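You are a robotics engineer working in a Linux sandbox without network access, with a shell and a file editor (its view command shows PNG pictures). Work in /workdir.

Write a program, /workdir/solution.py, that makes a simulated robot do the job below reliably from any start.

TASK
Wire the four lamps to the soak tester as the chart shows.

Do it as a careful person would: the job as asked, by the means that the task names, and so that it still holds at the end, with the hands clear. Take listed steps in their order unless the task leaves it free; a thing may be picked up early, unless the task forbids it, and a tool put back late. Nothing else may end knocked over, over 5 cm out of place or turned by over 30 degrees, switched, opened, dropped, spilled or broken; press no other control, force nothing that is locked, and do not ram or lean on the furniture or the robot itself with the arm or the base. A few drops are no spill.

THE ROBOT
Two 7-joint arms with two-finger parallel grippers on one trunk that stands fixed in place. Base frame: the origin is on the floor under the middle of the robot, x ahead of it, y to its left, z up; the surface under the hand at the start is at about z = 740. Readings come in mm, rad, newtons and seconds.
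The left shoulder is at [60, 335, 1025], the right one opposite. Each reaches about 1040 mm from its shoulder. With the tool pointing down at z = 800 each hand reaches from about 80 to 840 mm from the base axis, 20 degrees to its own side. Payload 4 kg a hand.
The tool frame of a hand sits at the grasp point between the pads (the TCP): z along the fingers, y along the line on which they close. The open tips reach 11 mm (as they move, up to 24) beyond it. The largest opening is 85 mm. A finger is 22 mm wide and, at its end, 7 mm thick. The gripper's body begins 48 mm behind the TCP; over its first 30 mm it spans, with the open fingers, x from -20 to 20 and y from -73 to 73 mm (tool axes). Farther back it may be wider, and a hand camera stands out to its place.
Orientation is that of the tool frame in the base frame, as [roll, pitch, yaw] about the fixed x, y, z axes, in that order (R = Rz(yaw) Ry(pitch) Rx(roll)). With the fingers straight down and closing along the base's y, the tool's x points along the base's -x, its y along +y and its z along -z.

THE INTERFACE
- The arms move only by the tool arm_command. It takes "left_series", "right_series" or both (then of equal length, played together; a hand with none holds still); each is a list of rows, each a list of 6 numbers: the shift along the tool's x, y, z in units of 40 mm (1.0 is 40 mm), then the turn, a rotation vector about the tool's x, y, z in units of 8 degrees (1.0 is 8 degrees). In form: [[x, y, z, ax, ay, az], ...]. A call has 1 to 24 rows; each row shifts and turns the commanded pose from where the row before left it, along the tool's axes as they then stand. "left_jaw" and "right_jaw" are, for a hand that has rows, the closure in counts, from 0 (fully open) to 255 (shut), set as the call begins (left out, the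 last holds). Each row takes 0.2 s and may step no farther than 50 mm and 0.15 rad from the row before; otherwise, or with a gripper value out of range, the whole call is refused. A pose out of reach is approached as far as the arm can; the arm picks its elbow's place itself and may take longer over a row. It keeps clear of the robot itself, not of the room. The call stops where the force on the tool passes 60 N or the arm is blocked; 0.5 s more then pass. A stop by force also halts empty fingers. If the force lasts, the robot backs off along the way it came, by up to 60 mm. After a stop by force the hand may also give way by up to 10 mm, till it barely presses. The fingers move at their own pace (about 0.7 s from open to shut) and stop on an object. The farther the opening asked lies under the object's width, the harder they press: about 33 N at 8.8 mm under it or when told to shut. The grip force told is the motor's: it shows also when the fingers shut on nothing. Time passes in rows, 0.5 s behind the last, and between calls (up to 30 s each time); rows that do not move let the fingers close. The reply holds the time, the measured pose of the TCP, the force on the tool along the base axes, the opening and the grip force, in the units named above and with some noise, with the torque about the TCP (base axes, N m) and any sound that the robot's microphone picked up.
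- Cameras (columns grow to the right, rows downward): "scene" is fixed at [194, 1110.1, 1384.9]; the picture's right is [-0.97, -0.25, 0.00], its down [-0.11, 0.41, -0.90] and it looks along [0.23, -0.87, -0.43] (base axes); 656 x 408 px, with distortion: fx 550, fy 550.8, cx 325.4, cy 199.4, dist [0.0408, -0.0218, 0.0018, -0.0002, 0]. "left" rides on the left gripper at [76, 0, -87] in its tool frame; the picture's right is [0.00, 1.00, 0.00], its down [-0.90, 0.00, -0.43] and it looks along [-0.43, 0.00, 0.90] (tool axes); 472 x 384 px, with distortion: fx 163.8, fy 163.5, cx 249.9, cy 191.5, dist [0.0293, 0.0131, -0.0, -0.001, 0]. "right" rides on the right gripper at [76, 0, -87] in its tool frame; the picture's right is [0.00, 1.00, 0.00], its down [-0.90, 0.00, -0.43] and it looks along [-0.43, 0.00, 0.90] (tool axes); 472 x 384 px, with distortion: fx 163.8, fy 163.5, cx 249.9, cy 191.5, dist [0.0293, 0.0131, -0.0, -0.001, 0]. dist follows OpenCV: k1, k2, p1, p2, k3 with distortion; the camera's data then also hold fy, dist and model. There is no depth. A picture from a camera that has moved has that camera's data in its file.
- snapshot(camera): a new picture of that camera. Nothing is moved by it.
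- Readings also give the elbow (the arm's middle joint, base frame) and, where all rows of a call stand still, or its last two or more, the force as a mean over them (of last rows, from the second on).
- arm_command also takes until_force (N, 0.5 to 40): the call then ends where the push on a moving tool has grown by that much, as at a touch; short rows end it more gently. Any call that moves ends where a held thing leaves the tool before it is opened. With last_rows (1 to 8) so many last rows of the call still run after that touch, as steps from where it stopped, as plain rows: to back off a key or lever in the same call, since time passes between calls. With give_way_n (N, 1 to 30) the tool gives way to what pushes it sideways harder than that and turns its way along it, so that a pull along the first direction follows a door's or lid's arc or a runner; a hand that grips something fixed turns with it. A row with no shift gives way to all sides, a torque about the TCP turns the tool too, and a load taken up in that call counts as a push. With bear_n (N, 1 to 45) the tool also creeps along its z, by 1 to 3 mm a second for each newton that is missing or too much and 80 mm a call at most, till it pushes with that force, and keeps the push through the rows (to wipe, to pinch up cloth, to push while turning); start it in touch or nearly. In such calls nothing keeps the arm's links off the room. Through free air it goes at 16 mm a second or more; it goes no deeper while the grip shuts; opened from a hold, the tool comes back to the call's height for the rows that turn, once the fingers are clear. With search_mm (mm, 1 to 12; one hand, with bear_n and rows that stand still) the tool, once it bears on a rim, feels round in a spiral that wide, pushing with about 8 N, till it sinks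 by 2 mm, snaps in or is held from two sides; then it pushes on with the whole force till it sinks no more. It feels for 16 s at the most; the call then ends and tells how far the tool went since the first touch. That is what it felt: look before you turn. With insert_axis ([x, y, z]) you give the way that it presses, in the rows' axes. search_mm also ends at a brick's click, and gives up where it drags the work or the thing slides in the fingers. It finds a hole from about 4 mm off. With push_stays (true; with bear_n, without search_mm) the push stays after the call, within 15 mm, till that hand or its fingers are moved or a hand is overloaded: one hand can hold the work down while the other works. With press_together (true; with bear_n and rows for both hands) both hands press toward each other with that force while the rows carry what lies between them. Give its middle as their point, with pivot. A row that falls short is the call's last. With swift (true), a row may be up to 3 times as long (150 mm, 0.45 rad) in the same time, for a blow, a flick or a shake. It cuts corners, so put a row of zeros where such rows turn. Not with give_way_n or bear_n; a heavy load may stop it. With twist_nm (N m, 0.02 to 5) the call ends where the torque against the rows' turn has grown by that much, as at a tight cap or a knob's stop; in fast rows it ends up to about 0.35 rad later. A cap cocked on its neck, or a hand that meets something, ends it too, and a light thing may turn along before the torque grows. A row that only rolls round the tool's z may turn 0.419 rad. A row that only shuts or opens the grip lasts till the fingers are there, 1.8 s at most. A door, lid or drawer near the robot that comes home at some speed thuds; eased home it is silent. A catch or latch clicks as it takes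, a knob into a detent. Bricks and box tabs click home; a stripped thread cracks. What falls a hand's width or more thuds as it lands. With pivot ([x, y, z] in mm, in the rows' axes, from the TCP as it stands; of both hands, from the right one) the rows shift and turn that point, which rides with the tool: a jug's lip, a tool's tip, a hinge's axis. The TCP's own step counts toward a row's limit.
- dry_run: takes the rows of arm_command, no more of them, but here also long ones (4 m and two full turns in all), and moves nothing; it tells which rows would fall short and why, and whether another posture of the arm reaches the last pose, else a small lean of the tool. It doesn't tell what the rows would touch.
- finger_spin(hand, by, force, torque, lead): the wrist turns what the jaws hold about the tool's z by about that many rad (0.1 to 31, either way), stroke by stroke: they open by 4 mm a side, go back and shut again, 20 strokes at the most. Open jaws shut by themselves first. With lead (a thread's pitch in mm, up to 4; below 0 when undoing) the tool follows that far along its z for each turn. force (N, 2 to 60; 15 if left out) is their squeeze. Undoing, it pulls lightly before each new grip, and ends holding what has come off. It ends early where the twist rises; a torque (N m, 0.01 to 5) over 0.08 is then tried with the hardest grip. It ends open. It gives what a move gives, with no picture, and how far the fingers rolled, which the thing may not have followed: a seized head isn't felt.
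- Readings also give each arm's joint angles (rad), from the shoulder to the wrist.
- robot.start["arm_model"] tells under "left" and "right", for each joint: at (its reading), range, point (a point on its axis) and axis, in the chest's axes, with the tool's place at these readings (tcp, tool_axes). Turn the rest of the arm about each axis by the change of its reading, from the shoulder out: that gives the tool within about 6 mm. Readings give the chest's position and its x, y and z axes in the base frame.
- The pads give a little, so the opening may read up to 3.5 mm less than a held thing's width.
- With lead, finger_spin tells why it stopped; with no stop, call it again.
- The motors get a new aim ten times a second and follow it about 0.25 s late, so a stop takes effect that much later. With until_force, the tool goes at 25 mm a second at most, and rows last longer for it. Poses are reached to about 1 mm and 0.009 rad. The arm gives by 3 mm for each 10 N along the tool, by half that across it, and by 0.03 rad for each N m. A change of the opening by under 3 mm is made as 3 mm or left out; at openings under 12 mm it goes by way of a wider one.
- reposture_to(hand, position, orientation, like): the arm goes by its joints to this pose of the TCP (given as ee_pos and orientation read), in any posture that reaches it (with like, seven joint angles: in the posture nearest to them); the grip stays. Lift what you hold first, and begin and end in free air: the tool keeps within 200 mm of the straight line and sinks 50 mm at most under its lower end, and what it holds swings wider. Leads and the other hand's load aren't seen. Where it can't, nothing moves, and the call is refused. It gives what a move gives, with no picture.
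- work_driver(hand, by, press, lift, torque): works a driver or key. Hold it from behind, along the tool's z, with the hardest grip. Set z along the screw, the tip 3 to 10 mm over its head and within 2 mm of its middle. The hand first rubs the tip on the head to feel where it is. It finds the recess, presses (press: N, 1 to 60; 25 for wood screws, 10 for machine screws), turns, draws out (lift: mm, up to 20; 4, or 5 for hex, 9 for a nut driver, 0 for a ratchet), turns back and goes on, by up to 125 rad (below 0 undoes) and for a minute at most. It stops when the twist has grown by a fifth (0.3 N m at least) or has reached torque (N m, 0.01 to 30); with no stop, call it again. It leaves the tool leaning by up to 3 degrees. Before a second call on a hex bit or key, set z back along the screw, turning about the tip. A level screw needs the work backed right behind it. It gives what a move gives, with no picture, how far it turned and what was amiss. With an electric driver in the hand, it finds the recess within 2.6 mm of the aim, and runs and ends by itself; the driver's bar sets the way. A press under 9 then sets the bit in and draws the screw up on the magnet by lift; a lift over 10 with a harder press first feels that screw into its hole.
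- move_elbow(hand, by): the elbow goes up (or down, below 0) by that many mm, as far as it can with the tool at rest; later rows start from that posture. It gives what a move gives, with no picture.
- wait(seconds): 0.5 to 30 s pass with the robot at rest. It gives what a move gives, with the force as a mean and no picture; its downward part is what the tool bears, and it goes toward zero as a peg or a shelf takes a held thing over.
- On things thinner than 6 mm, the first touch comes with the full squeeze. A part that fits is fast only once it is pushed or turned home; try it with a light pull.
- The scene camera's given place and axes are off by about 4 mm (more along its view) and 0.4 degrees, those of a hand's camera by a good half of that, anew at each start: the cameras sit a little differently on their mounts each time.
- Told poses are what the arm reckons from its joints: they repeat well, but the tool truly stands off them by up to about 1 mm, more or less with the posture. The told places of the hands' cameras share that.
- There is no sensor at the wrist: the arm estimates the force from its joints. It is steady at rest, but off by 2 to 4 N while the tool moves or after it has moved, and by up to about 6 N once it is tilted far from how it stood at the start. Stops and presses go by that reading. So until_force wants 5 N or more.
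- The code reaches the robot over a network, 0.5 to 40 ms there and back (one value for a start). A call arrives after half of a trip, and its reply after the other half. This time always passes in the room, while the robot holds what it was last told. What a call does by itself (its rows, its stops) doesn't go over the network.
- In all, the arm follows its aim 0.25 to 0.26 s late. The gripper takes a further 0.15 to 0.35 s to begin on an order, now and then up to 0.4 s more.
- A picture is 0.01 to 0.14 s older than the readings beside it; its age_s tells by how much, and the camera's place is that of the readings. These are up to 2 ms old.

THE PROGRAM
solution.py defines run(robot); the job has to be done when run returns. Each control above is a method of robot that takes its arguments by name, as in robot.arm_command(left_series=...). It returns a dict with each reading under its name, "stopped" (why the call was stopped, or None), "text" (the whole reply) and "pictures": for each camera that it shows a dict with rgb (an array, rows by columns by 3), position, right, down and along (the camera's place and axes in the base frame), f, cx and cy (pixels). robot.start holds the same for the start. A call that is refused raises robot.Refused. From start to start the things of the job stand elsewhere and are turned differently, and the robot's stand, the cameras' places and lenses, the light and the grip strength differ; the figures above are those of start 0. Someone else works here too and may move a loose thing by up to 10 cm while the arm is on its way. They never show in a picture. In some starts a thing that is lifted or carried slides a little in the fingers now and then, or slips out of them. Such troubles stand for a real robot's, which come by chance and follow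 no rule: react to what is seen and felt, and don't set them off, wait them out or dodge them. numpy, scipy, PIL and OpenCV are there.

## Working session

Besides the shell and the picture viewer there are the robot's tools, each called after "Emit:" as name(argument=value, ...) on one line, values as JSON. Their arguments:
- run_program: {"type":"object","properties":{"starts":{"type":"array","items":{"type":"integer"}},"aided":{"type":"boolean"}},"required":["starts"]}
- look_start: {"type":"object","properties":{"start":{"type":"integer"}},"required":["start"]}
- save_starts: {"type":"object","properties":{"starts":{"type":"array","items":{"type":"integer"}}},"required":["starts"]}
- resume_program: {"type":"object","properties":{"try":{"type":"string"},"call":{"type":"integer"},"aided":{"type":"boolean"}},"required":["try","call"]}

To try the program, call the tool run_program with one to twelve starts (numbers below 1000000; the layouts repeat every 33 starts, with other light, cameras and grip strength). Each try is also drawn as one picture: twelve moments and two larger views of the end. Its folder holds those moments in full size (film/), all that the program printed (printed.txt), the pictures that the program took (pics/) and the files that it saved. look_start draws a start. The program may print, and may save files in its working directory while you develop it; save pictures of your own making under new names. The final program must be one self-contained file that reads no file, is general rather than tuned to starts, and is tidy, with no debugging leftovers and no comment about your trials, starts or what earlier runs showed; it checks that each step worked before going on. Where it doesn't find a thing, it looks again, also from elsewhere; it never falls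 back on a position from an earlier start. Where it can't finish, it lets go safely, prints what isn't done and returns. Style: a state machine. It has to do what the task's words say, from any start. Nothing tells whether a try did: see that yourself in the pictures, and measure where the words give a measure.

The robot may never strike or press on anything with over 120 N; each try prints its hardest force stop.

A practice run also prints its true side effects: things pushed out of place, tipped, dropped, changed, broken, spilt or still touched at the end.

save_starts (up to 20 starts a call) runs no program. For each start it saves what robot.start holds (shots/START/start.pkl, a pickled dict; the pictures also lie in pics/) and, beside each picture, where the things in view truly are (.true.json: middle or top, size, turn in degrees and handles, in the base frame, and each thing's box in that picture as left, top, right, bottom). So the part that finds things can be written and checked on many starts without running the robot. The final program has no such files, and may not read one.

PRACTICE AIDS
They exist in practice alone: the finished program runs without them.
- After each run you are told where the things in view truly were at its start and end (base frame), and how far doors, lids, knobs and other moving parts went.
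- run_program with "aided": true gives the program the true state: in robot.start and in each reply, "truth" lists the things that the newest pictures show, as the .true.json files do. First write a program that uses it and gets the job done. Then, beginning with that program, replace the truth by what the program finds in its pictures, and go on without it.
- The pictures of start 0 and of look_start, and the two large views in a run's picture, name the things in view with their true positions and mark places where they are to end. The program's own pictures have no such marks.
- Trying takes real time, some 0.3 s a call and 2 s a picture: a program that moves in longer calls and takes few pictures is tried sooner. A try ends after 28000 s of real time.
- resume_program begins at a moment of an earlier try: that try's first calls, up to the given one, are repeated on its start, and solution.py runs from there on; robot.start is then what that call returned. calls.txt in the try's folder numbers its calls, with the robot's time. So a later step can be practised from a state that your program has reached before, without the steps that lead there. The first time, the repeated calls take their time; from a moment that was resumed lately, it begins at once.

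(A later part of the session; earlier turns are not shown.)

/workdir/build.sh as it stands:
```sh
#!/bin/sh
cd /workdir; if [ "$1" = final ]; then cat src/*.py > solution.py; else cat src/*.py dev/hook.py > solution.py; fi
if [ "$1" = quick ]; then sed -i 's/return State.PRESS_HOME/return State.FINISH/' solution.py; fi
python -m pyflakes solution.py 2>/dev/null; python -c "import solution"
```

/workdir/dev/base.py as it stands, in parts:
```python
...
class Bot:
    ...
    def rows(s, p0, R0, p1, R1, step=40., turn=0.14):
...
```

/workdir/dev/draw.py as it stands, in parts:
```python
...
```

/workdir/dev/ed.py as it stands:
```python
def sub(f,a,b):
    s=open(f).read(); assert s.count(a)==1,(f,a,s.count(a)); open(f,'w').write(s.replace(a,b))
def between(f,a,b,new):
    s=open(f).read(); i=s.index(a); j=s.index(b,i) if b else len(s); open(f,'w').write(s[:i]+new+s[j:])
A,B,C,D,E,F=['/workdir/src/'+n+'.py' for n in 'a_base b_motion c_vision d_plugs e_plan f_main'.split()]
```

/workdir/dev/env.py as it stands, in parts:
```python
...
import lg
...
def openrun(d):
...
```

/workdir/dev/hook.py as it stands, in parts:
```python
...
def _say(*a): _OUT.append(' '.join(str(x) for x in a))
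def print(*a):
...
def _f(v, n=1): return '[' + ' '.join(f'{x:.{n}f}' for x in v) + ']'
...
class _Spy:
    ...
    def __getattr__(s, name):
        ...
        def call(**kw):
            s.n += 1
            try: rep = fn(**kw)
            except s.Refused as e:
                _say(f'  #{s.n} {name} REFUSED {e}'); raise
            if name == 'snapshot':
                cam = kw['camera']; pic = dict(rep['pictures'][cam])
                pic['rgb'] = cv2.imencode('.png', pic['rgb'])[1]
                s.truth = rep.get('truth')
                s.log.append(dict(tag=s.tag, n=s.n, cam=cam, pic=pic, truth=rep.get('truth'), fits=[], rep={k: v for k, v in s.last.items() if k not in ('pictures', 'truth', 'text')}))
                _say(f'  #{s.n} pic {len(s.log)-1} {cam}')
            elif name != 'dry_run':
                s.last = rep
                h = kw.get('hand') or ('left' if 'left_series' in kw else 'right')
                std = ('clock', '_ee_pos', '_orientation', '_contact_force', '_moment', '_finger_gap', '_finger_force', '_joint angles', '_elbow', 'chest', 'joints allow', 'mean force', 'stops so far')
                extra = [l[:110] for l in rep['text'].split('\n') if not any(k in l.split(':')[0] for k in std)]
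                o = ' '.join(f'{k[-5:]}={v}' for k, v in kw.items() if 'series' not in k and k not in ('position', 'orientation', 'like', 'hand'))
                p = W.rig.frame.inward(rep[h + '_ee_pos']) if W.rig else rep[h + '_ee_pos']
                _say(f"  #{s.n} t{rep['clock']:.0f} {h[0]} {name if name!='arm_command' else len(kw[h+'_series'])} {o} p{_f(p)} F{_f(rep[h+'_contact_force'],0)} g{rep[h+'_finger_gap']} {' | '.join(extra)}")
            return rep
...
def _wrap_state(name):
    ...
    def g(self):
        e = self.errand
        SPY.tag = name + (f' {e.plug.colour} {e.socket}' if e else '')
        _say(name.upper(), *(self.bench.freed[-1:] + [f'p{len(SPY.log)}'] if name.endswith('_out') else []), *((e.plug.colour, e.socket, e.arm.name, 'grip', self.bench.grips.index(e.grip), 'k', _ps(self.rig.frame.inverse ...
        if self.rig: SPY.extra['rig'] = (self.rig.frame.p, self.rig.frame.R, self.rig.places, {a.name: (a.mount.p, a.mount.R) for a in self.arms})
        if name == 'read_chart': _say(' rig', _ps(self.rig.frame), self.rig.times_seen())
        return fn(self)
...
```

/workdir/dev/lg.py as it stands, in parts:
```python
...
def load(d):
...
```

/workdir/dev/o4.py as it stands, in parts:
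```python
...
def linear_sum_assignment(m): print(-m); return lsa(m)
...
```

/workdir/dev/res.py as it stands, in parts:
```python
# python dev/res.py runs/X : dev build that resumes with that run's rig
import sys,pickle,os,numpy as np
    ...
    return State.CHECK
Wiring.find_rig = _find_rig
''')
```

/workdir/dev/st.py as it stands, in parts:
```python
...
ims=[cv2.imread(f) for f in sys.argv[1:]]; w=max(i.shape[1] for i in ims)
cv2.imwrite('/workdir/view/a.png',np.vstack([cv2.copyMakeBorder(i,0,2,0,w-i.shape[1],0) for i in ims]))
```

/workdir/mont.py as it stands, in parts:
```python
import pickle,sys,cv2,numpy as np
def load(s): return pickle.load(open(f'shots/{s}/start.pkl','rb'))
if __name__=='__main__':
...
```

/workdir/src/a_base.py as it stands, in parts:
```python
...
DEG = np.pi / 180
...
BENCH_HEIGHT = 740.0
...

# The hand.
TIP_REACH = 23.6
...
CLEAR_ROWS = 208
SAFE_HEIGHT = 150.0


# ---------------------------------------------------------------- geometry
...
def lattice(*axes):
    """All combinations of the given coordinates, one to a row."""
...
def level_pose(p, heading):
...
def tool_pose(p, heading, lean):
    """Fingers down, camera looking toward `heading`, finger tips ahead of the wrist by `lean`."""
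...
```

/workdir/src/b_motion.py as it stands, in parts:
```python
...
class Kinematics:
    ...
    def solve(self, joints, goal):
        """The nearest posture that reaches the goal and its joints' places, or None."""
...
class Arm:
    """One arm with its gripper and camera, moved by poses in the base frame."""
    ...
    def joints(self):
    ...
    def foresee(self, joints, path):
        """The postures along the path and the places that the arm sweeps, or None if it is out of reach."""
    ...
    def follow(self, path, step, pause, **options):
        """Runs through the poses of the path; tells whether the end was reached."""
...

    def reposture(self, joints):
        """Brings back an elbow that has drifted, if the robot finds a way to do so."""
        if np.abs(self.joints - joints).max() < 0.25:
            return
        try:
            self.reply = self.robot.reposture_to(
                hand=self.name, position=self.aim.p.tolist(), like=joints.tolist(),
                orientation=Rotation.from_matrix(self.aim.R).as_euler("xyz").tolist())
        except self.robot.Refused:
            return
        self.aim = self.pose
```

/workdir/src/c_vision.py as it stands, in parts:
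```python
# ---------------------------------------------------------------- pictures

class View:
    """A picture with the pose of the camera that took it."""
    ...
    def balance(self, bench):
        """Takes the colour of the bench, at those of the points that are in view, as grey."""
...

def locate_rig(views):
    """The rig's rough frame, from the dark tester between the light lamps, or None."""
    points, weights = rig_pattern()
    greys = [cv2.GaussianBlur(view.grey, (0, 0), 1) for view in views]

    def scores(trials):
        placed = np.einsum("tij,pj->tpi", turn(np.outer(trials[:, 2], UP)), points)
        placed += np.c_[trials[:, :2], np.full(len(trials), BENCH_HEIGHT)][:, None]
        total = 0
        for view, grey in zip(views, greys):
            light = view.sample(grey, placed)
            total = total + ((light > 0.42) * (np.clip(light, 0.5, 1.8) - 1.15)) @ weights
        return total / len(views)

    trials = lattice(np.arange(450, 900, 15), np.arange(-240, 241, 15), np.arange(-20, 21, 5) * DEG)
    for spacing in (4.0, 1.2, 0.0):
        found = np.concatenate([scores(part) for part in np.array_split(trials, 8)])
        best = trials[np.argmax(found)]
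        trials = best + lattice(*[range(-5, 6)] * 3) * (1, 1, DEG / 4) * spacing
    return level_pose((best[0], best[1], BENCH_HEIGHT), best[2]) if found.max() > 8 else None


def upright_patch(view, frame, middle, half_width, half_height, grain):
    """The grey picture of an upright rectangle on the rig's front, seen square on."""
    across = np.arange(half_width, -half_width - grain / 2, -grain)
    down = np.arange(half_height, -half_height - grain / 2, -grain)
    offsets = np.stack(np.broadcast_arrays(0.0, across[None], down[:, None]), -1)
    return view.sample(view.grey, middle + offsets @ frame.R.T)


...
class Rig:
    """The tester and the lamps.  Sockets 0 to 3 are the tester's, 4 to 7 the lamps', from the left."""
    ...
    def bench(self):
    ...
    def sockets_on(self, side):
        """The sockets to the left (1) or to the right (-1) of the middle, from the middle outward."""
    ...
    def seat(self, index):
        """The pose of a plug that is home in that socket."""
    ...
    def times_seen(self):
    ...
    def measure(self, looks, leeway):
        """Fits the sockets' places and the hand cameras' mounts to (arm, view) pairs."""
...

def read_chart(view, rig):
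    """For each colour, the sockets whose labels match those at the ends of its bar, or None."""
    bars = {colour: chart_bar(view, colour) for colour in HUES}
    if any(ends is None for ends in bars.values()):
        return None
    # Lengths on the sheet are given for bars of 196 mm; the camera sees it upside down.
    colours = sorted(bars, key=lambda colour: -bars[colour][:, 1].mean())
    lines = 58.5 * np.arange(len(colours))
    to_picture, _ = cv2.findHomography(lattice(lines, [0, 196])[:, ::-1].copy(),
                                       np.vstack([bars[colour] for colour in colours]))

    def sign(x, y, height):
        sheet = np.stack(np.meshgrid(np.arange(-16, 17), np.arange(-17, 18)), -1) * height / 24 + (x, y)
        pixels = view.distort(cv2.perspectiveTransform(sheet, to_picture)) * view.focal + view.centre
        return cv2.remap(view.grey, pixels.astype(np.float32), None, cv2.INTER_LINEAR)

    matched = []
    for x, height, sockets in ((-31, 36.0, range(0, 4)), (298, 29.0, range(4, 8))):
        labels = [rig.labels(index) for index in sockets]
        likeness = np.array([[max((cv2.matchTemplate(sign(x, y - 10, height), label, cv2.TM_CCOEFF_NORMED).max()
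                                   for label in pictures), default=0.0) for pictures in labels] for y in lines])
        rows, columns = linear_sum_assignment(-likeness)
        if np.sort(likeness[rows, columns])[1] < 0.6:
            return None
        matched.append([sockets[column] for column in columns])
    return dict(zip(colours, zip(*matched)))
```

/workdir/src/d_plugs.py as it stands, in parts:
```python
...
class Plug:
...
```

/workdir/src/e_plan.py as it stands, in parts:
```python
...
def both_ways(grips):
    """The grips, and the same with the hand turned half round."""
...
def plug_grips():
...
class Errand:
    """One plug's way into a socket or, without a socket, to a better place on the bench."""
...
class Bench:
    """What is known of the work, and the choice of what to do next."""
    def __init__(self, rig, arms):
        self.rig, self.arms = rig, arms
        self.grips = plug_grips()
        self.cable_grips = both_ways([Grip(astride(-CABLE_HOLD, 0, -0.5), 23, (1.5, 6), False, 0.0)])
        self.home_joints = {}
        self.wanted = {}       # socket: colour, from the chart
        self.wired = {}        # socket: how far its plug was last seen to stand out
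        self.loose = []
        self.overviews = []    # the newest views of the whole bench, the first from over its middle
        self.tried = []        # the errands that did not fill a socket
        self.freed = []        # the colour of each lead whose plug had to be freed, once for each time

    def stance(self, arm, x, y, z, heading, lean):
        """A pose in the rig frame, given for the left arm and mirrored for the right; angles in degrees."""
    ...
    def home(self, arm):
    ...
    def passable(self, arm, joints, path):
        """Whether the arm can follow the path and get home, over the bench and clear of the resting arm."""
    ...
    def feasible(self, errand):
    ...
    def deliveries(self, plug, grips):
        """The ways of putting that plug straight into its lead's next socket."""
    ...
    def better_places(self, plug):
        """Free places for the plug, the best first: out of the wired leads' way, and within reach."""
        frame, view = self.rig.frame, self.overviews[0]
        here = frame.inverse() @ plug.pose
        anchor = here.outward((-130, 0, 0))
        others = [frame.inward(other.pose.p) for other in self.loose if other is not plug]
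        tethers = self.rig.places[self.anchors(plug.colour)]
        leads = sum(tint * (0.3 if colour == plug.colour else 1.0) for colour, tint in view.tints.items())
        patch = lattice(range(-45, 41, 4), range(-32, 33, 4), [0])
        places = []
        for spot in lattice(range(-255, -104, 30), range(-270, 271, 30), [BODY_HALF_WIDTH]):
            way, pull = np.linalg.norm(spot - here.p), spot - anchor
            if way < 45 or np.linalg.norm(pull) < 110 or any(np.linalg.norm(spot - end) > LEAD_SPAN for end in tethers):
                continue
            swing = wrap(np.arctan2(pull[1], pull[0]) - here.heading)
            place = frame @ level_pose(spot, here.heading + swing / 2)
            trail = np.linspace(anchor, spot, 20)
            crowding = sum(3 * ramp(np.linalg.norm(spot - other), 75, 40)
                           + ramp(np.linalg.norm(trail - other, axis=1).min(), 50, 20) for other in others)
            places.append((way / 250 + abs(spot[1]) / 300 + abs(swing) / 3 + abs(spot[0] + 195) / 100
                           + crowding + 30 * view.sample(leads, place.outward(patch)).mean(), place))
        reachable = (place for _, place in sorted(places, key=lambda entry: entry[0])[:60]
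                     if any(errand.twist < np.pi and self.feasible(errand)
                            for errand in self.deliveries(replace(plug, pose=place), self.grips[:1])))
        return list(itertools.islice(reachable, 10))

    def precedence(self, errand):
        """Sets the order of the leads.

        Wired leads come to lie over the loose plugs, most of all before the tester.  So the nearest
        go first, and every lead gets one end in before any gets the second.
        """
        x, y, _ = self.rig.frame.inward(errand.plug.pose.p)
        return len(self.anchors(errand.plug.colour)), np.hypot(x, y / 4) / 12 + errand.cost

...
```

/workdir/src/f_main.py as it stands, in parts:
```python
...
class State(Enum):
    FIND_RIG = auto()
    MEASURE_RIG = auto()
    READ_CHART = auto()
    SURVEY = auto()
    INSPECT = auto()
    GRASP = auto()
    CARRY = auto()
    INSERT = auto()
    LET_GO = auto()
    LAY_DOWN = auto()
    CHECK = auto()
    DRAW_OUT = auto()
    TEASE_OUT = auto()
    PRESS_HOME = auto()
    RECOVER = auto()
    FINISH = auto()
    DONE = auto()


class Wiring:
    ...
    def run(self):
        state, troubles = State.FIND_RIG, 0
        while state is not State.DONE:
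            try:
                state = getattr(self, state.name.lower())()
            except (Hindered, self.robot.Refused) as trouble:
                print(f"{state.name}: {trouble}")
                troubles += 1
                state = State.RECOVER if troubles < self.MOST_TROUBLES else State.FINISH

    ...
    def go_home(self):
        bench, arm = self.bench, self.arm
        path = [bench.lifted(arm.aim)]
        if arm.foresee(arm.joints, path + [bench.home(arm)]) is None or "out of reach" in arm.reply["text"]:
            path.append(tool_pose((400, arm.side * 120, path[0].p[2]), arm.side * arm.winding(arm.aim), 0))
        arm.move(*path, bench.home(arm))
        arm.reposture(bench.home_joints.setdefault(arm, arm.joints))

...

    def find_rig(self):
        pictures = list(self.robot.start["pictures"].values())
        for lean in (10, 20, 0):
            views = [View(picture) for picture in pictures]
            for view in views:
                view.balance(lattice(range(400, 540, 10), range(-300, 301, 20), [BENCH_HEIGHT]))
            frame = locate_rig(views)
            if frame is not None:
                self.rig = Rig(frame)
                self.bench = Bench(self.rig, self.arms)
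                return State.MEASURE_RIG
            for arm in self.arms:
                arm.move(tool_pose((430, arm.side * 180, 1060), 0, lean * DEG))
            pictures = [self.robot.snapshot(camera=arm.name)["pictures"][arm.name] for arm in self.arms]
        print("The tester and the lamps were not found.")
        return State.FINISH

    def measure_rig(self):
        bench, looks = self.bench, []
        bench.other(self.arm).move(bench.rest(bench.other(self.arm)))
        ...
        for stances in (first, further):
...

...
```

```bash
cd /workdir; nproc; cat > /tmp/t.py <<'EOF'
exec(open('/workdir/dev/env.py').read())
from multiprocessing import Pool
class R: start=pickle.load(open(f'shots/0/start.pkl','rb'))
def ev(a):
    k,j3=a
    arms=[Arm(R,'left'),Arm(R,'right')]; arm=arms[k]
    ready=tool_pose((430,arm.side*200,1060),0,0)
    j=arm.kinematics.solve(np.array([j3+0.55,.35,j3,1.5,.2,1.4,2.5]),ready)[0]
    rng=np.random.default_rng(0); n=0; st=0; re=0
    for fx,fy in((577,-70),(627,30),(677,-120),(677,80),(727,-70),(727,80)):
        rig=Rig(level_pose((fx,fy,740),0)); b=Bench(rig,arms)
        f=arm.foresee(j,[b.home(arm)]); b.home_joints[arm]=f[0][-1]
        for _ in range(30):
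            p=Plug('red',rig.frame@level_pose((rng.uniform(-300,-80),rng.uniform(-350,350),6.5),rng.choice([-1,1])*rng.uniform(40,140)*DEG),0)
            s=int(rng.choice([0,1,2,3,4+2*k,5+2*k]))
            n+=any(b.feasible(Errand(p,arm,b.grips[g],rig.seat(s),s)) for g in(0,9))
        st+=sum(b.passable(arm,b.home_joints[arm],[b.stance(arm,x,y,270,0,10)]) for x,y in((-185, 0), (-185, -150), (-185, 280), (-110, 0)))
        re+=sum(b.feasible(Errand(Plug('red',rig.seat(s),0),arm,b.grips[0],rig.seat(s),s)) for s in rig.sockets_on(arm.side))
    return k,j3,j,n,st,re
with Pool(4) as p:
    for r in p.map(ev,[(k,j3) for k in(0,1) for j3 in(-1.3,-1.0,-.7,-.4,-.1,.2,.5)]): print(*r)
EOF
OMP_NUM_THREADS=1 python /tmp/t.py
```

```text
2
0 -1.3 [-0.47  0.41 -1.18  1.56  0.39  1.43  2.41] 121 22 24
0 -1.0 [-0.38  0.35 -1.    1.56  0.29  1.4   2.51] 121 22 24
0 -0.7 [-0.22  0.28 -0.73  1.56  0.19  1.37  2.62] 122 22 24
0 -0.4 [ 0.    0.23 -0.42  1.57  0.1   1.36  2.71] 122 22 24
0 -0.1 [ 0.25  0.21 -0.11  1.58  0.02  1.35  2.78] 122 22 24
0 0.2 [ 0.5   0.2   0.2   1.59 -0.04  1.36  2.85] 122 22 24
0 0.5 [ 0.74  0.21  0.51  1.6  -0.1   1.36  2.92] 122 21 24
1 -1.3 [-0.47  0.41 -1.18  1.56  0.39  1.43  2.41] 143 22 24
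1 -1.0 [-0.38  0.35 -1.    1.56  0.29  1.4   2.51] 143 21 24
1 -0.7 [-0.22  0.28 -0.73  1.56  0.19  1.37  2.61] 144 21 24
1 -0.4 [ 0.    0.23 -0.42  1.57  0.1   1.36  2.71] 144 21 24
1 -0.1 [ 0.25  0.21 -0.11  1.58  0.02  1.35  2.78] 144 21 24
1 0.2 [ 0.5   0.2   0.2   1.59 -0.04  1.36  2.85] 144 21 24
1 0.5 [ 0.74  0.21  0.51  1.6  -0.1   1.36  2.92] 144 22 24
```

```bash
cd /workdir && cat > /tmp/e.py <<'EOF'
exec(open('dev/ed.py').read())
between(B,'    def reposture(self',None,'''    def reposture(self, joints, pose):
        """Takes about that posture at that pose, if the robot finds a way; tells whether the arm has it."""
        if np.abs(self.joints - joints).max() > 0.25:
            with suppress(self.robot.Refused):
                self.reply = self.robot.reposture_to(
                    hand=self.name, position=pose.p.tolist(), like=joints.tolist(),
                    orientation=Rotation.from_matrix(pose.R).as_euler("xyz").tolist())
                self.aim = self.pose
        return np.abs(self.joints - joints).max() < 0.8


''')
sub(A,'SAFE_HEIGHT = 150.0\n','SAFE_HEIGHT = 150.0\nREADY_POSTURE = np.array([-0.2, 0.3, -0.7, 1.55, 0.2, 1.4, 2.6])\n')
sub(A,'# The hand.','# The robot.')
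sub(F,'arm.reposture(bench.home_joints.setdefault(arm, arm.joints))','arm.reposture(bench.home_joints.setdefault(arm, arm.joints), arm.aim)')
sub(F,'    FIND_RIG = auto()','    GET_READY = auto()\n    FIND_RIG = auto()')
sub(F,'state, troubles = State.FIND_RIG, 0','state, troubles = State.GET_READY, 0')
sub(F,'''    def find_rig(self):
''','''    def get_ready(self):
        """Brings both arms into the posture in which their joints have room to work over the whole bench."""
        for y in (200, 280, 150):
            poses = {arm: tool_pose((430, arm.side * y, 1060), 0, 0) for arm in self.arms}
            for arm, pose in poses.items():
                arm.follow([pose], 40, 0)
            ready = [arm.reposture(READY_POSTURE, pose) for arm, pose in poses.items()]
            if all(ready):
                break
        return State.FIND_RIG

    def find_rig(self):
''')
between(E,'''        reachable = (place for _, place in sorted(''','''    def precedence''','''        best = [place for _, place in sorted(places, key=lambda entry: entry[0])[:40]]
        reachable = (place for place in best if any(
            errand.twist < np.pi and self.feasible(errand)
            for errand in self.deliveries(replace(plug, pose=place), self.plain_grips)))
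        return list(itertools.islice(reachable, 10)) or best[:10]

''')
sub(E,'''        self.grips = plug_grips()
''','''        self.grips = plug_grips()
        self.plain_grips = both_ways(self.grips[:1])
''')
sub('dev/res.py','Wiring.find_rig = _find_rig','Wiring.get_ready = _find_rig')
sub('dev/hook.py',"        if name == 'read_chart':","        if name == 'find_rig': _say(' joints', *[_f(a.joints) for a in self.arms])\n        if name == 'read_chart':")
sub('dev/hook.py',"extra = [l[:110]","extra = [l[:110 if 'reach' not in l else 330] + (_f(rep[h + '_joint angles'], 2) if 'reach' in l else '')")
EOF
python /tmp/e.py; ./build.sh
```

```text
(no output)
```

Emit:
run_program(starts=[40,106,110,124,126,128,109,129], aided=true)

```text
start 40: the program ran to its end; ended at 674 s after 424 calls; force stops 0; side effects: none; picture: runs/030_start40/film.png
truly, at the start (base frame, mm): red lead middle [430.0, 450.0, 742.0]; red plug middle [437.0, 291.0, 746.0], turned -103.0 degrees; red plug middle [486.0, 301.0, 746.0], turned -155.0 degrees; blue lead middle [512.0, -52.0, 743.0]; blue plug middle [589.0, 77.0, 746.0], turned -65.0 degrees; blue plug middle [637.0, 58.0, 746.0], turned -8.0 degrees; yellow lead middle [560.0, 244.0, 742.0]; yellow plug middle [471.0, 113.0, 746.0], turned -179.0 degrees; yellow plug middle [516.0, 92.0, 746.0], turned -45.0 degrees; green lead middle [499.0, -204.0, 743.0]; green plug middle [402.0, -78.0, 747.0], turned -56.0 degrees; green plug middle [449.0, -52.0, 746.0], turned -33.0 degrees
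truly, at the end (base frame, mm): red lead middle [530.0, 47.0, 761.0]; red plug middle [662.0, -125.0, 782.0], turned 144.0 degrees; red plug middle [662.0, 155.0, 782.0], turned 101.0 degrees; blue lead middle [551.0, 267.0, 768.0]; blue plug middle [662.0, 105.0, 782.0], turned 137.0 degrees; blue plug middle [662.0, 410.0, 782.0], turned 104.0 degrees; yellow lead middle [530.0, -98.0, 757.0]; yellow plug middle [662.0, -250.0, 782.0], turned 155.0 degrees; yellow plug middle [662.0, 55.0, 782.0], turned -95.0 degrees; green lead middle [530.0, 126.0, 763.0]; green plug middle [662.0, 285.0, 781.0], turned -90.0 degrees; green plug middle [662.0, 5.0, 782.0], turned 100.0 degrees
wired 8 rounds 20 t 673.6

start 106: the program ran to its end; ended at 870 s after 520 calls; force stops 0; side effects: none; picture: runs/030_start106/film.png
truly, at the start (base frame, mm): red lead middle [430.0, 450.0, 742.0]; red plug middle [437.0, 291.0, 746.0], turned -103.0 degrees; red plug middle [486.0, 301.0, 746.0], turned -155.0 degrees; blue lead middle [512.0, -52.0, 743.0]; blue plug middle [589.0, 77.0, 746.0], turned -65.0 degrees; blue plug middle [637.0, 58.0, 746.0], turned -8.0 degrees; yellow lead middle [560.0, 244.0, 742.0]; yellow plug middle [471.0, 113.0, 746.0], turned -179.0 degrees; yellow plug middle [516.0, 92.0, 746.0], turned -45.0 degrees; green lead middle [499.0, -204.0, 743.0]; green plug middle [402.0, -78.0, 747.0], turned -56.0 degrees; green plug middle [449.0, -52.0, 746.0], turned -33.0 degrees
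truly, at the end (base frame, mm): red lead middle [524.0, 27.0, 756.0]; red plug middle [662.0, -125.0, 782.0], turned 172.0 degrees; red plug middle [662.0, 155.0, 782.0], turned -92.0 degrees; blue lead middle [528.0, 244.0, 767.0]; blue plug middle [662.0, 410.0, 782.0], turned -105.0 degrees; blue plug middle [662.0, 105.0, 782.0], turned -64.0 degrees; yellow lead middle [530.0, -100.0, 757.0]; yellow plug middle [662.0, -250.0, 782.0], turned -67.0 degrees; yellow plug middle [662.0, 55.0, 782.0], turned -154.0 degrees; green lead middle [538.0, 125.0, 781.0]; green plug middle [662.0, 285.0, 782.0], turned -130.0 degrees; green plug middle [662.0, 5.0, 782.0], turned 145.0 degrees
wired 8 rounds 25 t 869.6

start 110: the program ran to its end; ended at 558 s after 347 calls; force stops 0; side effects: none; picture: runs/030_start110/film.png
truly, at the start (base frame, mm): red lead middle [369.0, 236.0, 741.0]; red plug middle [445.0, 96.0, 746.0], turned -149.0 degrees; red plug middle [484.0, 126.0, 746.0], turned -147.0 degrees; blue lead middle [552.0, -284.0, 742.0]; blue plug middle [583.0, -128.0, 746.0], turned -127.0 degrees; blue plug middle [630.0, -146.0, 746.0], turned -162.0 degrees; yellow lead middle [545.0, 138.0, 742.0]; yellow plug middle [509.0, -16.0, 746.0], turned -158.0 degrees; yellow plug middle [559.0, -20.0, 746.0], turned -24.0 degrees; green lead middle [400.0, -412.0, 742.0]; green plug middle [423.0, -255.0, 746.0], turned -56.0 degrees; green plug middle [470.0, -269.0, 746.0], turned -32.0 degrees
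truly, at the end (base frame, mm): red lead middle [552.0, -77.0, 761.0]; red plug middle [662.0, -275.0, 782.0], turned -174.0 degrees; red plug middle [662.0, 5.0, 782.0], turned -144.0 degrees; blue lead middle [558.0, 88.0, 761.0]; blue plug middle [662.0, -45.0, 782.0], turned 19.0 degrees; blue plug middle [662.0, 260.0, 782.0], turned 58.0 degrees; yellow lead middle [558.0, -197.0, 759.0]; yellow plug middle [662.0, -400.0, 782.0], turned -167.0 degrees; yellow plug middle [662.0, -95.0, 782.0], turned -125.0 degrees; green lead middle [525.0, -22.0, 757.0]; green plug middle [662.0, 135.0, 782.0], turned 107.0 degrees; green plug middle [662.0, -145.0, 782.0], turned 106.0 degrees
wired 8 rounds 18 t 558.0

start 124: the program ran to its end; ended at 868 s after 530 calls; force stops 0; side effects: none; picture: runs/030_start124/film.png
truly, at the start (base frame, mm): red lead middle [436.0, 282.0, 742.0]; red plug middle [421.0, 124.0, 746.0], turned -111.0 degrees; red plug middle [471.0, 128.0, 746.0], turned -163.0 degrees; blue lead middle [521.0, -84.0, 744.0]; blue plug middle [462.0, 60.0, 746.0], turned 101.0 degrees; blue plug middle [510.0, 71.0, 746.0], turned 115.0 degrees; yellow lead middle [527.0, 336.0, 742.0]; yellow plug middle [528.0, 178.0, 746.0], turned -145.0 degrees; yellow plug middle [578.0, 186.0, 746.0], turned -11.0 degrees; green lead middle [466.0, -189.0, 742.0]; green plug middle [495.0, -33.0, 746.0], turned 67.0 degrees; green plug middle [542.0, -50.0, 746.0], turned -49.0 degrees
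truly, at the end (base frame, mm): red lead middle [544.0, 16.0, 760.0]; red plug middle [662.0, 155.0, 782.0], turned -179.0 degrees; red plug middle [662.0, -125.0, 782.0], turned 174.0 degrees; blue lead middle [533.0, 235.0, 756.0]; blue plug middle [662.0, 410.0, 781.0], turned -13.0 degrees; blue plug middle [662.0, 105.0, 782.0], turned 6.0 degrees; yellow lead middle [527.0, -91.0, 754.0]; yellow plug middle [662.0, -250.0, 782.0], turned -176.0 degrees; yellow plug middle [662.0, 55.0, 782.0], turned -180.0 degrees; green lead middle [531.0, 159.0, 760.0]; green plug middle [662.0, 285.0, 782.0], turned -90.0 degrees; green plug middle [662.0, 5.0, 782.0], turned 28.0 degrees
wired 8 rounds 22 t 867.6

start 126: the program ran to its end; ended at 716 s after 442 calls; force stops 0; side effects: none; picture: runs/030_start126/film.png
truly, at the start (base frame, mm): red lead middle [478.0, 34.0, 742.0]; red plug middle [462.0, -124.0, 746.0], turned -111.0 degrees; red plug middle [512.0, -121.0, 746.0], turned -163.0 degrees; blue lead middle [562.0, -445.0, 742.0]; blue plug middle [602.0, -292.0, 746.0], turned -130.0 degrees; blue plug middle [648.0, -312.0, 746.0], turned -166.0 degrees; yellow lead middle [664.0, 37.0, 742.0]; yellow plug middle [633.0, -108.0, 746.0], turned 50.0 degrees; yellow plug middle [681.0, -124.0, 746.0], turned 71.0 degrees; green lead middle [422.0, -392.0, 742.0]; green plug middle [426.0, -233.0, 746.0], turned -9.0 degrees; green plug middle [475.0, -242.0, 746.0], turned -20.0 degrees
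truly, at the end (base frame, mm): red lead middle [611.0, -147.0, 777.0]; red plug middle [712.0, -325.0, 782.0], turned -47.0 degrees; red plug middle [712.0, -45.0, 782.0], turned -131.0 degrees; blue lead middle [578.0, 54.0, 753.0]; blue plug middle [712.0, 210.0, 782.0], turned -61.0 degrees; blue plug middle [712.0, -95.0, 782.0], turned 61.0 degrees; yellow lead middle [617.0, -288.0, 758.0]; yellow plug middle [712.0, -145.0, 782.0], turned -71.0 degrees; yellow plug middle [712.0, -450.0, 782.0], turned -79.0 degrees; green lead middle [620.0, -118.0, 767.0]; green plug middle [712.0, 85.0, 782.0], turned 161.0 degrees; green plug middle [712.0, -195.0, 782.0], turned -62.0 degrees
wired 8 rounds 20 t 715.7

start 128: the program ran to its end; ended at 666 s after 411 calls; force stops 0; side effects: none; picture: runs/030_start128/film.png
truly, at the start (base frame, mm): red lead middle [494.0, 24.0, 742.0]; red plug middle [521.0, -132.0, 746.0], turned -95.0 degrees; red plug middle [568.0, -116.0, 746.0], turned -148.0 degrees; blue lead middle [638.0, -392.0, 743.0]; blue plug middle [592.0, -254.0, 746.0], turned -89.0 degrees; blue plug middle [637.0, -231.0, 746.0], turned -63.0 degrees; yellow lead middle [516.0, 182.0, 742.0]; yellow plug middle [573.0, 34.0, 746.0], turned -124.0 degrees; yellow plug middle [616.0, 59.0, 746.0], turned 10.0 degrees; green lead middle [501.0, -343.0, 742.0]; green plug middle [406.0, -215.0, 746.0], turned -11.0 degrees; green plug middle [450.0, -192.0, 746.0], turned 13.0 degrees
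truly, at the end (base frame, mm): red lead middle [568.0, -176.0, 777.0]; red plug middle [662.0, -45.0, 782.0], turned -101.0 degrees; red plug middle [662.0, -325.0, 782.0], turned -31.0 degrees; blue lead middle [526.0, 66.0, 756.0]; blue plug middle [662.0, 210.0, 782.0], turned 57.0 degrees; blue plug middle [662.0, -95.0, 782.0], turned 36.0 degrees; yellow lead middle [533.0, -273.0, 763.0]; yellow plug middle [662.0, -450.0, 782.0], turned -65.0 degrees; yellow plug middle [662.0, -145.0, 782.0], turned 87.0 degrees; green lead middle [572.0, -81.0, 783.0]; green plug middle [662.0, -195.0, 782.0], turned 28.0 degrees; green plug middle [662.0, 85.0, 782.0], turned 110.0 degrees
wired 8 rounds 20 t 666.4

start 109: the program ran to its end; ended at 632 s after 401 calls; force stops 0; side effects: none; picture: runs/030_start109/film.png
truly, at the start (base frame, mm): red lead middle [444.0, 230.0, 742.0]; red plug middle [463.0, 99.0, 746.0], turned 23.0 degrees; red plug middle [512.0, 88.0, 746.0], turned 153.0 degrees; blue lead middle [556.0, -232.0, 743.0]; blue plug middle [600.0, -77.0, 746.0], turned -20.0 degrees; blue plug middle [643.0, -104.0, 746.0], turned -33.0 degrees; yellow lead middle [496.0, 328.0, 742.0]; yellow plug middle [481.0, 170.0, 746.0], turned 70.0 degrees; yellow plug middle [531.0, 173.0, 746.0], turned 1.0 degrees; green lead middle [498.0, -294.0, 743.0]; green plug middle [437.0, -151.0, 746.0], turned 24.0 degrees; green plug middle [479.0, -135.0, 746.0], turned -85.0 degrees
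truly, at the end (base frame, mm): red lead middle [535.0, -13.0, 756.0]; red plug middle [662.0, -125.0, 781.0], turned 180.0 degrees; red plug middle [662.0, 155.0, 782.0], turned -173.0 degrees; blue lead middle [531.0, 260.0, 758.0]; blue plug middle [662.0, 105.0, 782.0], turned 15.0 degrees; blue plug middle [662.0, 410.0, 782.0], turned 163.0 degrees; yellow lead middle [529.0, -98.0, 755.0]; yellow plug middle [662.0, -250.0, 782.0], turned 173.0 degrees; yellow plug middle [662.0, 55.0, 782.0], turned -164.0 degrees; green lead middle [525.0, 150.0, 760.0]; green plug middle [662.0, 5.0, 782.0], turned 39.0 degrees; green plug middle [662.0, 285.0, 782.0], turned -172.0 degrees
wired 8 rounds 18 t 632.0

start 129: the program ran to its end; ended at 668 s after 429 calls; force stops 0; side effects: none; picture: runs/030_start129/film.png
truly, at the start (base frame, mm): red lead middle [301.0, 191.0, 739.0]; red plug middle [359.0, 44.0, 746.0], turned -138.0 degrees; red plug middle [402.0, 69.0, 746.0], turned -154.0 degrees; blue lead middle [414.0, -273.0, 744.0]; blue plug middle [467.0, -125.0, 746.0], turned -54.0 degrees; blue plug middle [513.0, -147.0, 746.0], turned -160.0 degrees; yellow lead middle [541.0, 190.0, 742.0]; yellow plug middle [533.0, 32.0, 746.0], turned -148.0 degrees; yellow plug middle [583.0, 37.0, 746.0], turned -14.0 degrees; green lead middle [434.0, -318.0, 744.0]; green plug middle [349.0, -185.0, 746.0], turned 92.0 degrees; green plug middle [394.0, -165.0, 747.0], turned -68.0 degrees
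truly, at the end (base frame, mm): red lead middle [514.0, -130.0, 758.0]; red plug middle [612.0, -275.0, 782.0], turned -144.0 degrees; red plug middle [612.0, 5.0, 782.0], turned -131.0 degrees; blue lead middle [502.0, 59.0, 757.0]; blue plug middle [612.0, 260.0, 782.0], turned -8.0 degrees; blue plug middle [612.0, -45.0, 782.0], turned 79.0 degrees; yellow lead middle [500.0, -231.0, 756.0]; yellow plug middle [612.0, -95.0, 782.0], turned -133.0 degrees; yellow plug middle [612.0, -400.0, 782.0], turned 173.0 degrees; green lead middle [475.0, -2.0, 756.0]; green plug middle [612.0, 135.0, 782.0], turned 67.0 degrees; green plug middle [612.0, -145.0, 782.0], turned 54.0 degrees
wired 8 rounds 21 t 668.2
```

```bash
cd /workdir; python dev/s2.py runs/028_start*; for d in runs/028*; do awk '/^GET_READY/{f=1} f{print} /joints/{exit}' $d/log.txt | grep -E "repos|joints|reach|REF" | cut -c1-140; done
```

```text
028_start*: awk: fatal: cannot open file `runs/028*/log.txt' for reading: No such file or directory
```

```bash
cd /workdir && python dev/s2.py runs/030_start*; for d in runs/030*; do awk '/^GET_READY/{f=1} f{print} /joints/{exit}' $d/log.txt | grep -E "joints|reach|REF" | cut -c1-140; done; grep -h "out of reach," runs/030*/log.txt | cut -c1-450
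```

```text
030_start106: b>1 y>2 r>0 {TEASE_OUT green p37} {g>N L8 (-201,-118,100)->(-225,-60,102) #148/p44 !! INSPECT: noway+} {g>3 L0 (-228,-63,109) #201/p61 T[-7.1 -0.4 -2.9]99 !! INSERT: has slid in the fingers} g>3 {DRAW_OUT green p76 DRA:pop ok !! INSPECT: noway} ^b g>5 b>4 y>7 r>N r>6 !! wired 8 rounds 25 t 869.6 
030_start109: b>1 y>2 r>0 g>3 ^g ^b g>5 r>6 b>4 y>7 !! wired 8 rounds 18 t 632.0 
030_start110: b>N b>1 y>2 r>0 g>N g>3 b>4 y>7 r>6 g>5 !! wired 8 rounds 18 t 558.0 
030_start124: y>2 g>3 b>1 r>0 ^r ^g ^y ^b y>7 r>6 b>4 {g>5 L3 (-146,311,91) #357/p93 T[1.5 -0.1 1.8]101 T[-1.6 0.1 2.8]105 T[-6.0 -0.0 2.6]118 !! INSERT: did not go into lamp 2} {g>5 L12 (-189,22,-154) #391/p100 T[-7.6 0.1 -0.6]92 T[-8.4 -0.1 -0.3]91 !! INSERT: did not go into lamp 2} g>5 !! wired 8 rounds 22 t 867.6 
030_start126: y>2 b>1 r>0 g>3 ^y ^r ^g g>5 b>4 {y>N R16 (-256,-102,-137)->(-195,-120,-122) #299/p82 !! GRASP: moved} y>7 r>6 !! wired 8 rounds 20 t 715.7 
030_start128: {y>2 R0 (-60,179,-60) #37/p12 ok !! INSPECT: noway} b>N b>1 r>0 ^y ^r g>3 y>7 b>4 g>5 r>6 !! wired 8 rounds 20 t 666.4 
030_start129: y>2 b>1 g>3 {r>0 R3 (-225,138,-59) #135/p39 ok !! INSPECT: noway+} ^y {DRAW_OUT red p60 DRA:pop ok !! INSPECT: moved} r>6 y>7 b>4 g>5 !! wired 8 rounds 21 t 668.2 
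030_start40: { !! INSPECT: noway} b>1 y>2 r>0 g>N g>3 ^b ^g b>4 {g>5 L3 (-178,187,137) #266/p76 T[-1.3 0.6 -1.2]96 ok} y>7 r>6 !! wired 8 rounds 20 t 673.6 
 joints [-0.2 0.3 -0.7 1.6 0.2 1.4 2.6] [-0.2 0.3 -0.7 1.6 0.2 1.4 2.6]
 joints [-0.2 0.3 -0.7 1.6 0.2 1.4 2.6] [-0.1 0.2 -0.6 1.6 0.1 1.4 2.7]
 joints [-0.1 0.3 -0.6 1.6 0.1 1.4 2.7] [-0.2 0.3 -0.7 1.6 0.2 1.4 2.6]
 joints [-0.2 0.3 -0.7 1.6 0.2 1.4 2.6] [-0.2 0.3 -0.7 1.6 0.2 1.4 2.6]
 joints [-0.2 0.3 -0.7 1.6 0.2 1.4 2.6] [-0.2 0.3 -0.7 1.6 0.2 1.4 2.6]
 joints [-0.1 0.2 -0.5 1.6 0.1 1.4 2.7] [-0.2 0.3 -0.7 1.6 0.2 1.4 2.6]
 joints [-0.2 0.3 -0.7 1.6 0.2 1.4 2.6] [-0.2 0.3 -0.7 1.6 0.2 1.4 2.6]
 joints [-0.2 0.3 -0.7 1.6 0.2 1.4 2.6] [-0.2 0.3 -0.6 1.6 0.2 1.4 2.6]
```

```bash
cd /workdir && cat > /tmp/t.py <<'EOF'
exec(open('/workdir/dev/env.py').read())
import re,os,json,collections
mis=[];att=collections.Counter(); det=[]
for f in sorted(glob.glob('runs/0[23]*/log.txt')):
    st='';n=0;rows=[]
    for l in open(f):
        if re.match('[A-Z]',l):
            if st=='INSERT':
                att[(n,l.startswith('LET_GO'))]+=1
                if n>1: det.append((f[5:-8],l[:3],rows))
            st=l.split()[0]; n=0; rows=[]
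        m=re.search(r'fit \w+ (\S+) d\[(\S+) (\S+) (\S+)\].*truth \[(\S+) (\S+) (\S+)\] tilt (\d+)',l)
        if m and st=='INSERT': n+=1; rows.append(f'z{m[7]}/{m[4]} t{m[8]}')
        if st=='INSERT' and 'force=12' in l: rows[-1]+=' x'+re.search(r'p\[(\S+)',l)[1]
        if m and st!='INSERT' and max(abs(float(m[k])) for k in(5,6,7))<5: mis.append((float(m[1]),m[2],m[3],m[5],f[5:-8]))
print(att); print(len(mis),sorted(mis)[-6:])
for d in det: print(*d)
EOF
python /tmp/t.py; cat > /tmp/t2.py <<'EOF'
exec(open('/workdir/dev/env.py').read())
import os
src=open('src/c_vision.py').read(); i=src.index('def locate_rig'); j=src.index('def upright_patch')
exec(src[i:j].replace('return level_pose((best[0], best[1], BENCH_HEIGHT), best[2]) if found.max() > 8 else None','return best,found.max()'))
R=[]
for s in sorted(map(int,os.listdir('shots'))):
    S=pickle.load(open(f'shots/{s}/start.pkl','rb')); vs=[View(p) for p in S['pictures'].values()]
    for v in vs: v.balance(lattice(range(400, 540, 10), range(-300, 301, 20), [BENCH_HEIGHT]))
    b,sc=locate_rig(vs); R.append((s,(b[0]-2)%50-25,(b[1]-5)%50-25,b[2]/DEG,sc,*vs[1].white))
R=np.array(R); print(R.min(0),R.max(0),sep='\n')
EOF
python /tmp/t2.py
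```

```text
Counter({(1, True): 406, (3, False): 10, (2, True): 5, (1, False): 1})
1090 [(0.084, '-2.8', '0.5', '-0.7', '026_start55'), (0.087, '-1.1', '1.2', '-1.6', '030_start40'), (0.087, '-1.2', '-0.3', '-0.3', '027_start44'), (0.131, '-1.5', '-3.3', '-0.9', '027_start39'), (0.155, '-2.1', '-1.0', '0.4', '030_start40'), (0.16, '-2.0', '-0.7', '0.4', '030_start40')]
020_start7 REC ['z5.2/0.0 t108 x-29.4', 'z6.0/0.0 t121 x-24.8', 'z7.2/0.0 t132']
021_start23 REC ['z0.4/0.7 t96 x-33.4', 'z1.5/0.9 t96 x-32.9', 'z1.0/1.1 t96 x-30.5']
021_start25 REC ['z0.1/0.3 t96 x-36.6', 'z-0.0/0.3 t97 x-39.4', 'z1.4/1.6 t108 x-34.8']
021_start30 REC ['z4.6/2.9 t81 x-30.0', 'z5.2/3.5 t85 x-26.7', 'z5.3/3.8 t84 x-29.1']
024_start25 REC ['z-0.9/0.6 t92 x-28.3', 'z-4.0/-5.8 t100 x-26.9', 'z-4.4/-10.0 t110']
026_start48 LET ['z-1.3/-1.8 t89 x-33.2', 'z-1.9/-2.0 t89 x-29.1']
026_start64 LET ['z-1.5/0.0 t97 x-32.3', 'z-1.9/0.0 t97 x-34.2']
027_start37 REC ['z-0.7/-0.2 t100 x-31.8', 'z-1.1/-0.4 t101 x-32.9', 'z-0.3/-0.4 t101 x-30.4']
027_start37 LET ['z0.7/3.6 t90 x-36.8', 'z0.8/3.5 t90 x-32.1']
027_start37 REC ['z-0.4/1.0 t97 x-36.0', 'z0.3/0.9 t97 x-35.9', 'z-0.5/0.9 t96 x-35.9']
027_start51 REC ['z-1.6/1.0 t97 x-31.5', 'z-1.6/0.8 t97 x-33.6', 'z-1.4/1.1 t99 x-31.2']
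027_start51 LET ['z-1.2/-1.5 t88 x-28.8', 'z-1.0/-1.1 t90 x-26.8']
030_start124 REC ['z1.8/3.7 t101 x-28.5', 'z2.8/0.7 t105 x-27.0', 'z2.6/-2.2 t118 x-23.1']
030_start124 REC ['z-1.9/0.0 t89 x-29.9', 'z-0.6/0.0 t92 x-23.3', 'z-0.3/0.0 t91 x-23.8']
030_start129 LET ['z2.5/3.8 t86 x-31.2', 'z2.5/3.8 t86 x-27.4']
[  0.   -24.2  -11.2   -2.6   10.69  89.97  87.84  75.96]
[138.    10.6   12.6    2.3   15.1  171.51 170.81 156.98]
```

```bash
cd /workdir && cat > /tmp/t3.py <<'EOF'
exec(open('/workdir/dev/env.py').read())
src=open('src/c_vision.py').read(); i=src.index('def read_chart')
LK=[]
exec(src[i:].replace('        rows, columns = linear','        LK.append(likeness)\n        rows, columns = linear'))
seen=set(); out=[]
for d in sorted(glob.glob('runs/0[23]*')):
    s=d.split('start')[1]
    if s in seen or d[5:8] in('022','023','024','025'): continue
    seen.add(s)
    L,rig,view,arms=openrun(d)
    rig.measure([(arms[e['cam']],view(i,False)) for i,e in enumerate(L) if e['tag']=='measure_rig'],10)
    ch=[i for i,e in enumerate(L) if e['tag']=='read_chart']; LK.clear(); read_chart(view(ch[0]),rig)
    mg=[]
    for k in LK:
        t=sorted(k[range(4),list(p)].sum() for p in itertools.permutations(range(4))); r,c=linear_sum_assignment(-k); mg+=[t[-1]-t[-2],np.sort(k[r,c])[1]]
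    out.append([int(s),len(ch),rig.times_seen().min(),rig.times_seen().sum()]+mg)
o=np.array(out); print(len(o),o.min(0),np.median(o,0),o.max(0),sep='\n')
EOF
python /tmp/t3.py
```

```text
37
[ 7.    1.    2.   27.    0.02  0.94  0.12  0.85]
[47.    1.    2.   28.    0.04  0.95  0.35  0.97]
[129.     1.     2.    30.     0.07   0.97   0.42   0.98]
```

```bash
cd /workdir && sed -i 's/^R=np.array(R); print.*/R=np.array(R); o=np.argsort(R[:,1]); print(R[o[:8],:5],R[o[-3:],:5],np.median(R,0),sep="\\n")/' /tmp/t2.py && python /tmp/t2.py; cat > /tmp/t4.py <<'EOF'
exec(open('/workdir/dev/env.py').read())
src=open('src/c_vision.py').read(); i=src.index('def read_chart')
LK=[]
exec(src[i:].replace('        rows, columns = linear','        LK.append((likeness,[sign(x,y-10,height) for y in lines],labels))\n        rows, columns = linear'))
seen=set(); D={}
for d in sorted(glob.glob('runs/0[23]*')):
    s=d.split('start')[1]
    if s in seen or d[5:8] in('022','023','024','025'): continue
    seen.add(s)
    L,rig,view,arms=openrun(d)
    rig.measure([(arms[e['cam']],view(i,False)) for i,e in enumerate(L) if e['tag']=='measure_rig'],10)
    ch=[i for i,e in enumerate(L) if e['tag']=='read_chart']; LK.clear(); read_chart(view(ch[0]),rig); D[s]=list(LK)
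pickle.dump(D,open('/tmp/chart.pkl','wb'))
def mg(k): t=sorted(k[range(4),list(p)].sum() for p in itertools.permutations(range(4))); return t[-1]-t[-2]
rows=[]
for part in (0,1):
  for s in sorted(D,key=lambda s:mg(D[s][part][0]))[:2]:
    k,signs,labels=D[s][part]; print(s,k)
    ims=signs+[l for ls in labels for l in ls[:2]]
    rows.append(np.hstack([cv2.copyMakeBorder(cv2.normalize(m,None,0,255,cv2.NORM_MINMAX),0,36-m.shape[0],0,34-m.shape[1],0) for m in ims]))
cv2.imwrite('view/a.png',cv2.resize(np.vstack(rows),None,fx=2.5,fy=2.5))
EOF
python /tmp/t4.py
```

```text
[[101.   -24.2    4.8   -0.1   10.94]
 [108.    -9.2  -10.2    2.    12.76]
 [103.    -8.2    4.8   -1.7   12.38]
 [ 27.    -6.8   -4.     2.3   13.66]
 [ 21.    -5.8   -5.     1.    12.57]
 [  2.    -5.8    0.    -0.1   13.28]
 [  9.    -4.8   -0.6   -2.2   13.6 ]
 [122.    -4.6   -2.    -2.6   13.36]]
[[  0.     9.2   -1.4   -0.4   11.62]
 [ 31.     9.8    6.     0.    12.26]
 [113.    10.6   -7.6    0.1   12.82]]
[102.     3.2   -0.6   -0.3   13.13 112.2  109.94  99.56]
43 [[0.98 0.92 0.88 0.89]
 [0.92 0.96 0.93 0.96]
 [0.85 0.87 0.96 0.87]
 [0.89 0.93 0.91 0.95]]
26 [[0.98 0.91 0.85 0.89]
 [0.92 0.96 0.91 0.95]
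 [0.87 0.89 0.95 0.88]
 [0.91 0.95 0.91 0.96]]
9 [[0.51 0.75 0.69 0.58]
 [0.98 0.65 0.73 0.75]
 [0.74 0.61 0.74 0.97]
 [0.62 0.97 0.8  0.66]]
26 [[0.37 0.5  0.49 0.55]
 [0.85 0.63 0.71 0.75]
 [0.76 0.64 0.74 0.91]
 [0.65 0.98 0.78 0.71]][ WARN:0@51.811] global loadsave.cpp:1063 imwrite_ Unsupported depth image for selected encoder is fallbacked to CV_8U.
```

View /workdir/view/a.png

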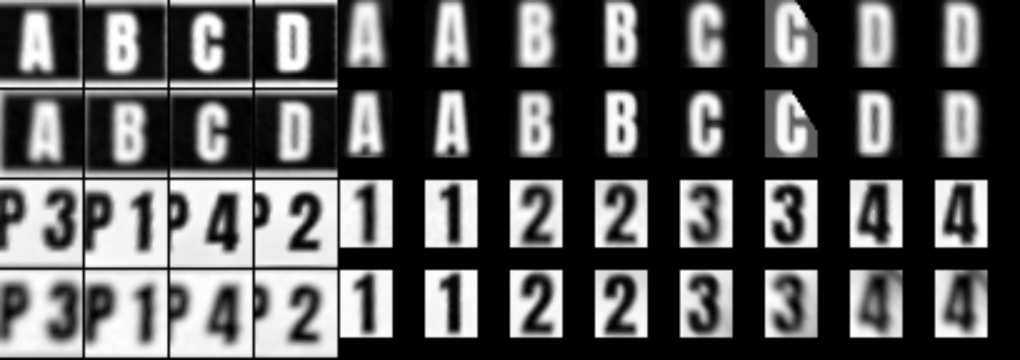

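```bash
cd /workdir && cat > /tmp/t5.py <<'EOF'
exec(open('/workdir/dev/env.py').read())
D=pickle.load(open('/tmp/chart.pkl','rb'))
def mg(k,true):
    t={p:k[range(4),list(p)].sum() for p in itertools.permutations(range(4))}; a=t.pop(true); return a-max(t.values())
for up,s1,s2,agg in ((1,0,0,max),(3,0,0,max),(3,0,0,np.mean),(3,0.5,3,max),(3,0.5,2,max),(3,0.8,1.5,max),(3,0.5,1.2,max),(3,0.8,1.5,np.mean)):
    def f(m):
        m=cv2.resize(m,None,fx=up,fy=up,interpolation=cv2.INTER_CUBIC)
        return cv2.GaussianBlur(m,(0,0),s1*up)-cv2.GaussianBlur(m,(0,0),s2*up) if s2 else m
    out=[]
    for s in D:
        r=[]
        for (k,signs,labels),true in zip(D[s],((0,1,2,3),(2,0,3,1))):
            k=np.array([[agg([cv2.matchTemplate(f(g),f(l),cv2.TM_CCOEFF_NORMED).max() for l in ls]) for ls in labels] for g in signs]); r+=[mg(k,true),np.sort(k[range(4),list(true)])[1]]
        out.append(r)
    o=np.array(out); print(up,s1,s2,agg.__name__,np.round(o.min(0),3).tolist(),np.round(o.mean(0),3).tolist(),np.round(o.std(0),3).tolist())
EOF
python /tmp/t5.py
```

```text
1 0 0 max [0.017999999225139618, 0.9350000023841858, 0.11599999666213989, 0.8450000286102295] [0.0430000014603138, 0.9520000219345093, 0.33500000834465027, 0.9679999947547913] [0.014000000432133675, 0.00800000037997961, 0.06400000303983688, 0.020999999716877937]
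3 0 0 max [0.029999999329447746, 0.9409999847412109, 0.10899999737739563, 0.847000002861023] [0.04399999976158142, 0.9589999914169312, 0.34200000762939453, 0.9750000238418579] [0.009999999776482582, 0.007000000216066837, 0.06400000303983688, 0.02199999988079071]
3 0 0 mean [0.029999999329447746, 0.9279999732971191, 0.0820000022649765, 0.8199999928474426] [0.04399999976158142, 0.9490000009536743, 0.3499999940395355, 0.9679999947547913] [0.00800000037997961, 0.008999999612569809, 0.07100000232458115, 0.026000000536441803]
3 0.5 3 max [0.06800000369548798, 0.9129999876022339, 0.00800000037997961, 0.7540000081062317] [0.0860000029206276, 0.9380000233650208, 0.5289999842643738, 0.9490000009536743] [0.009999999776482582, 0.009999999776482582, 0.11400000005960464, 0.03400000184774399]
3 0.5 2 max [0.07999999821186066, 0.9110000133514404, 0.052000001072883606, 0.7009999752044678] [0.09799999743700027, 0.9340000152587891, 0.546999990940094, 0.9350000023841858] [0.012000000104308128, 0.009999999776482582, 0.12200000137090683, 0.04100000113248825]
3 0.8 1.5 max [0.08100000023841858, 0.9110000133514404, 0.04500000178813934, 0.6840000152587891] [0.10199999809265137, 0.9350000023841858, 0.5569999814033508, 0.9319999814033508] [0.013000000268220901, 0.009999999776482582, 0.12800000607967377, 0.04399999976158142]
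3 0.5 1.2 max [0.09700000286102295, 0.8740000128746033, 0.003000000026077032, 0.6190000176429749] [0.11699999868869781, 0.9100000262260437, 0.5709999799728394, 0.9070000052452087] [0.01600000075995922, 0.014999999664723873, 0.14499999582767487, 0.05000000074505806]
3 0.8 1.5 mean [0.07599999755620956, 0.8820000290870667, 0.013000000268220901, 0.6349999904632568] [0.09799999743700027, 0.9179999828338623, 0.5490000247955322, 0.9169999957084656] [0.013000000268220901, 0.014999999664723873, 0.13500000536441803, 0.050999999046325684]
```

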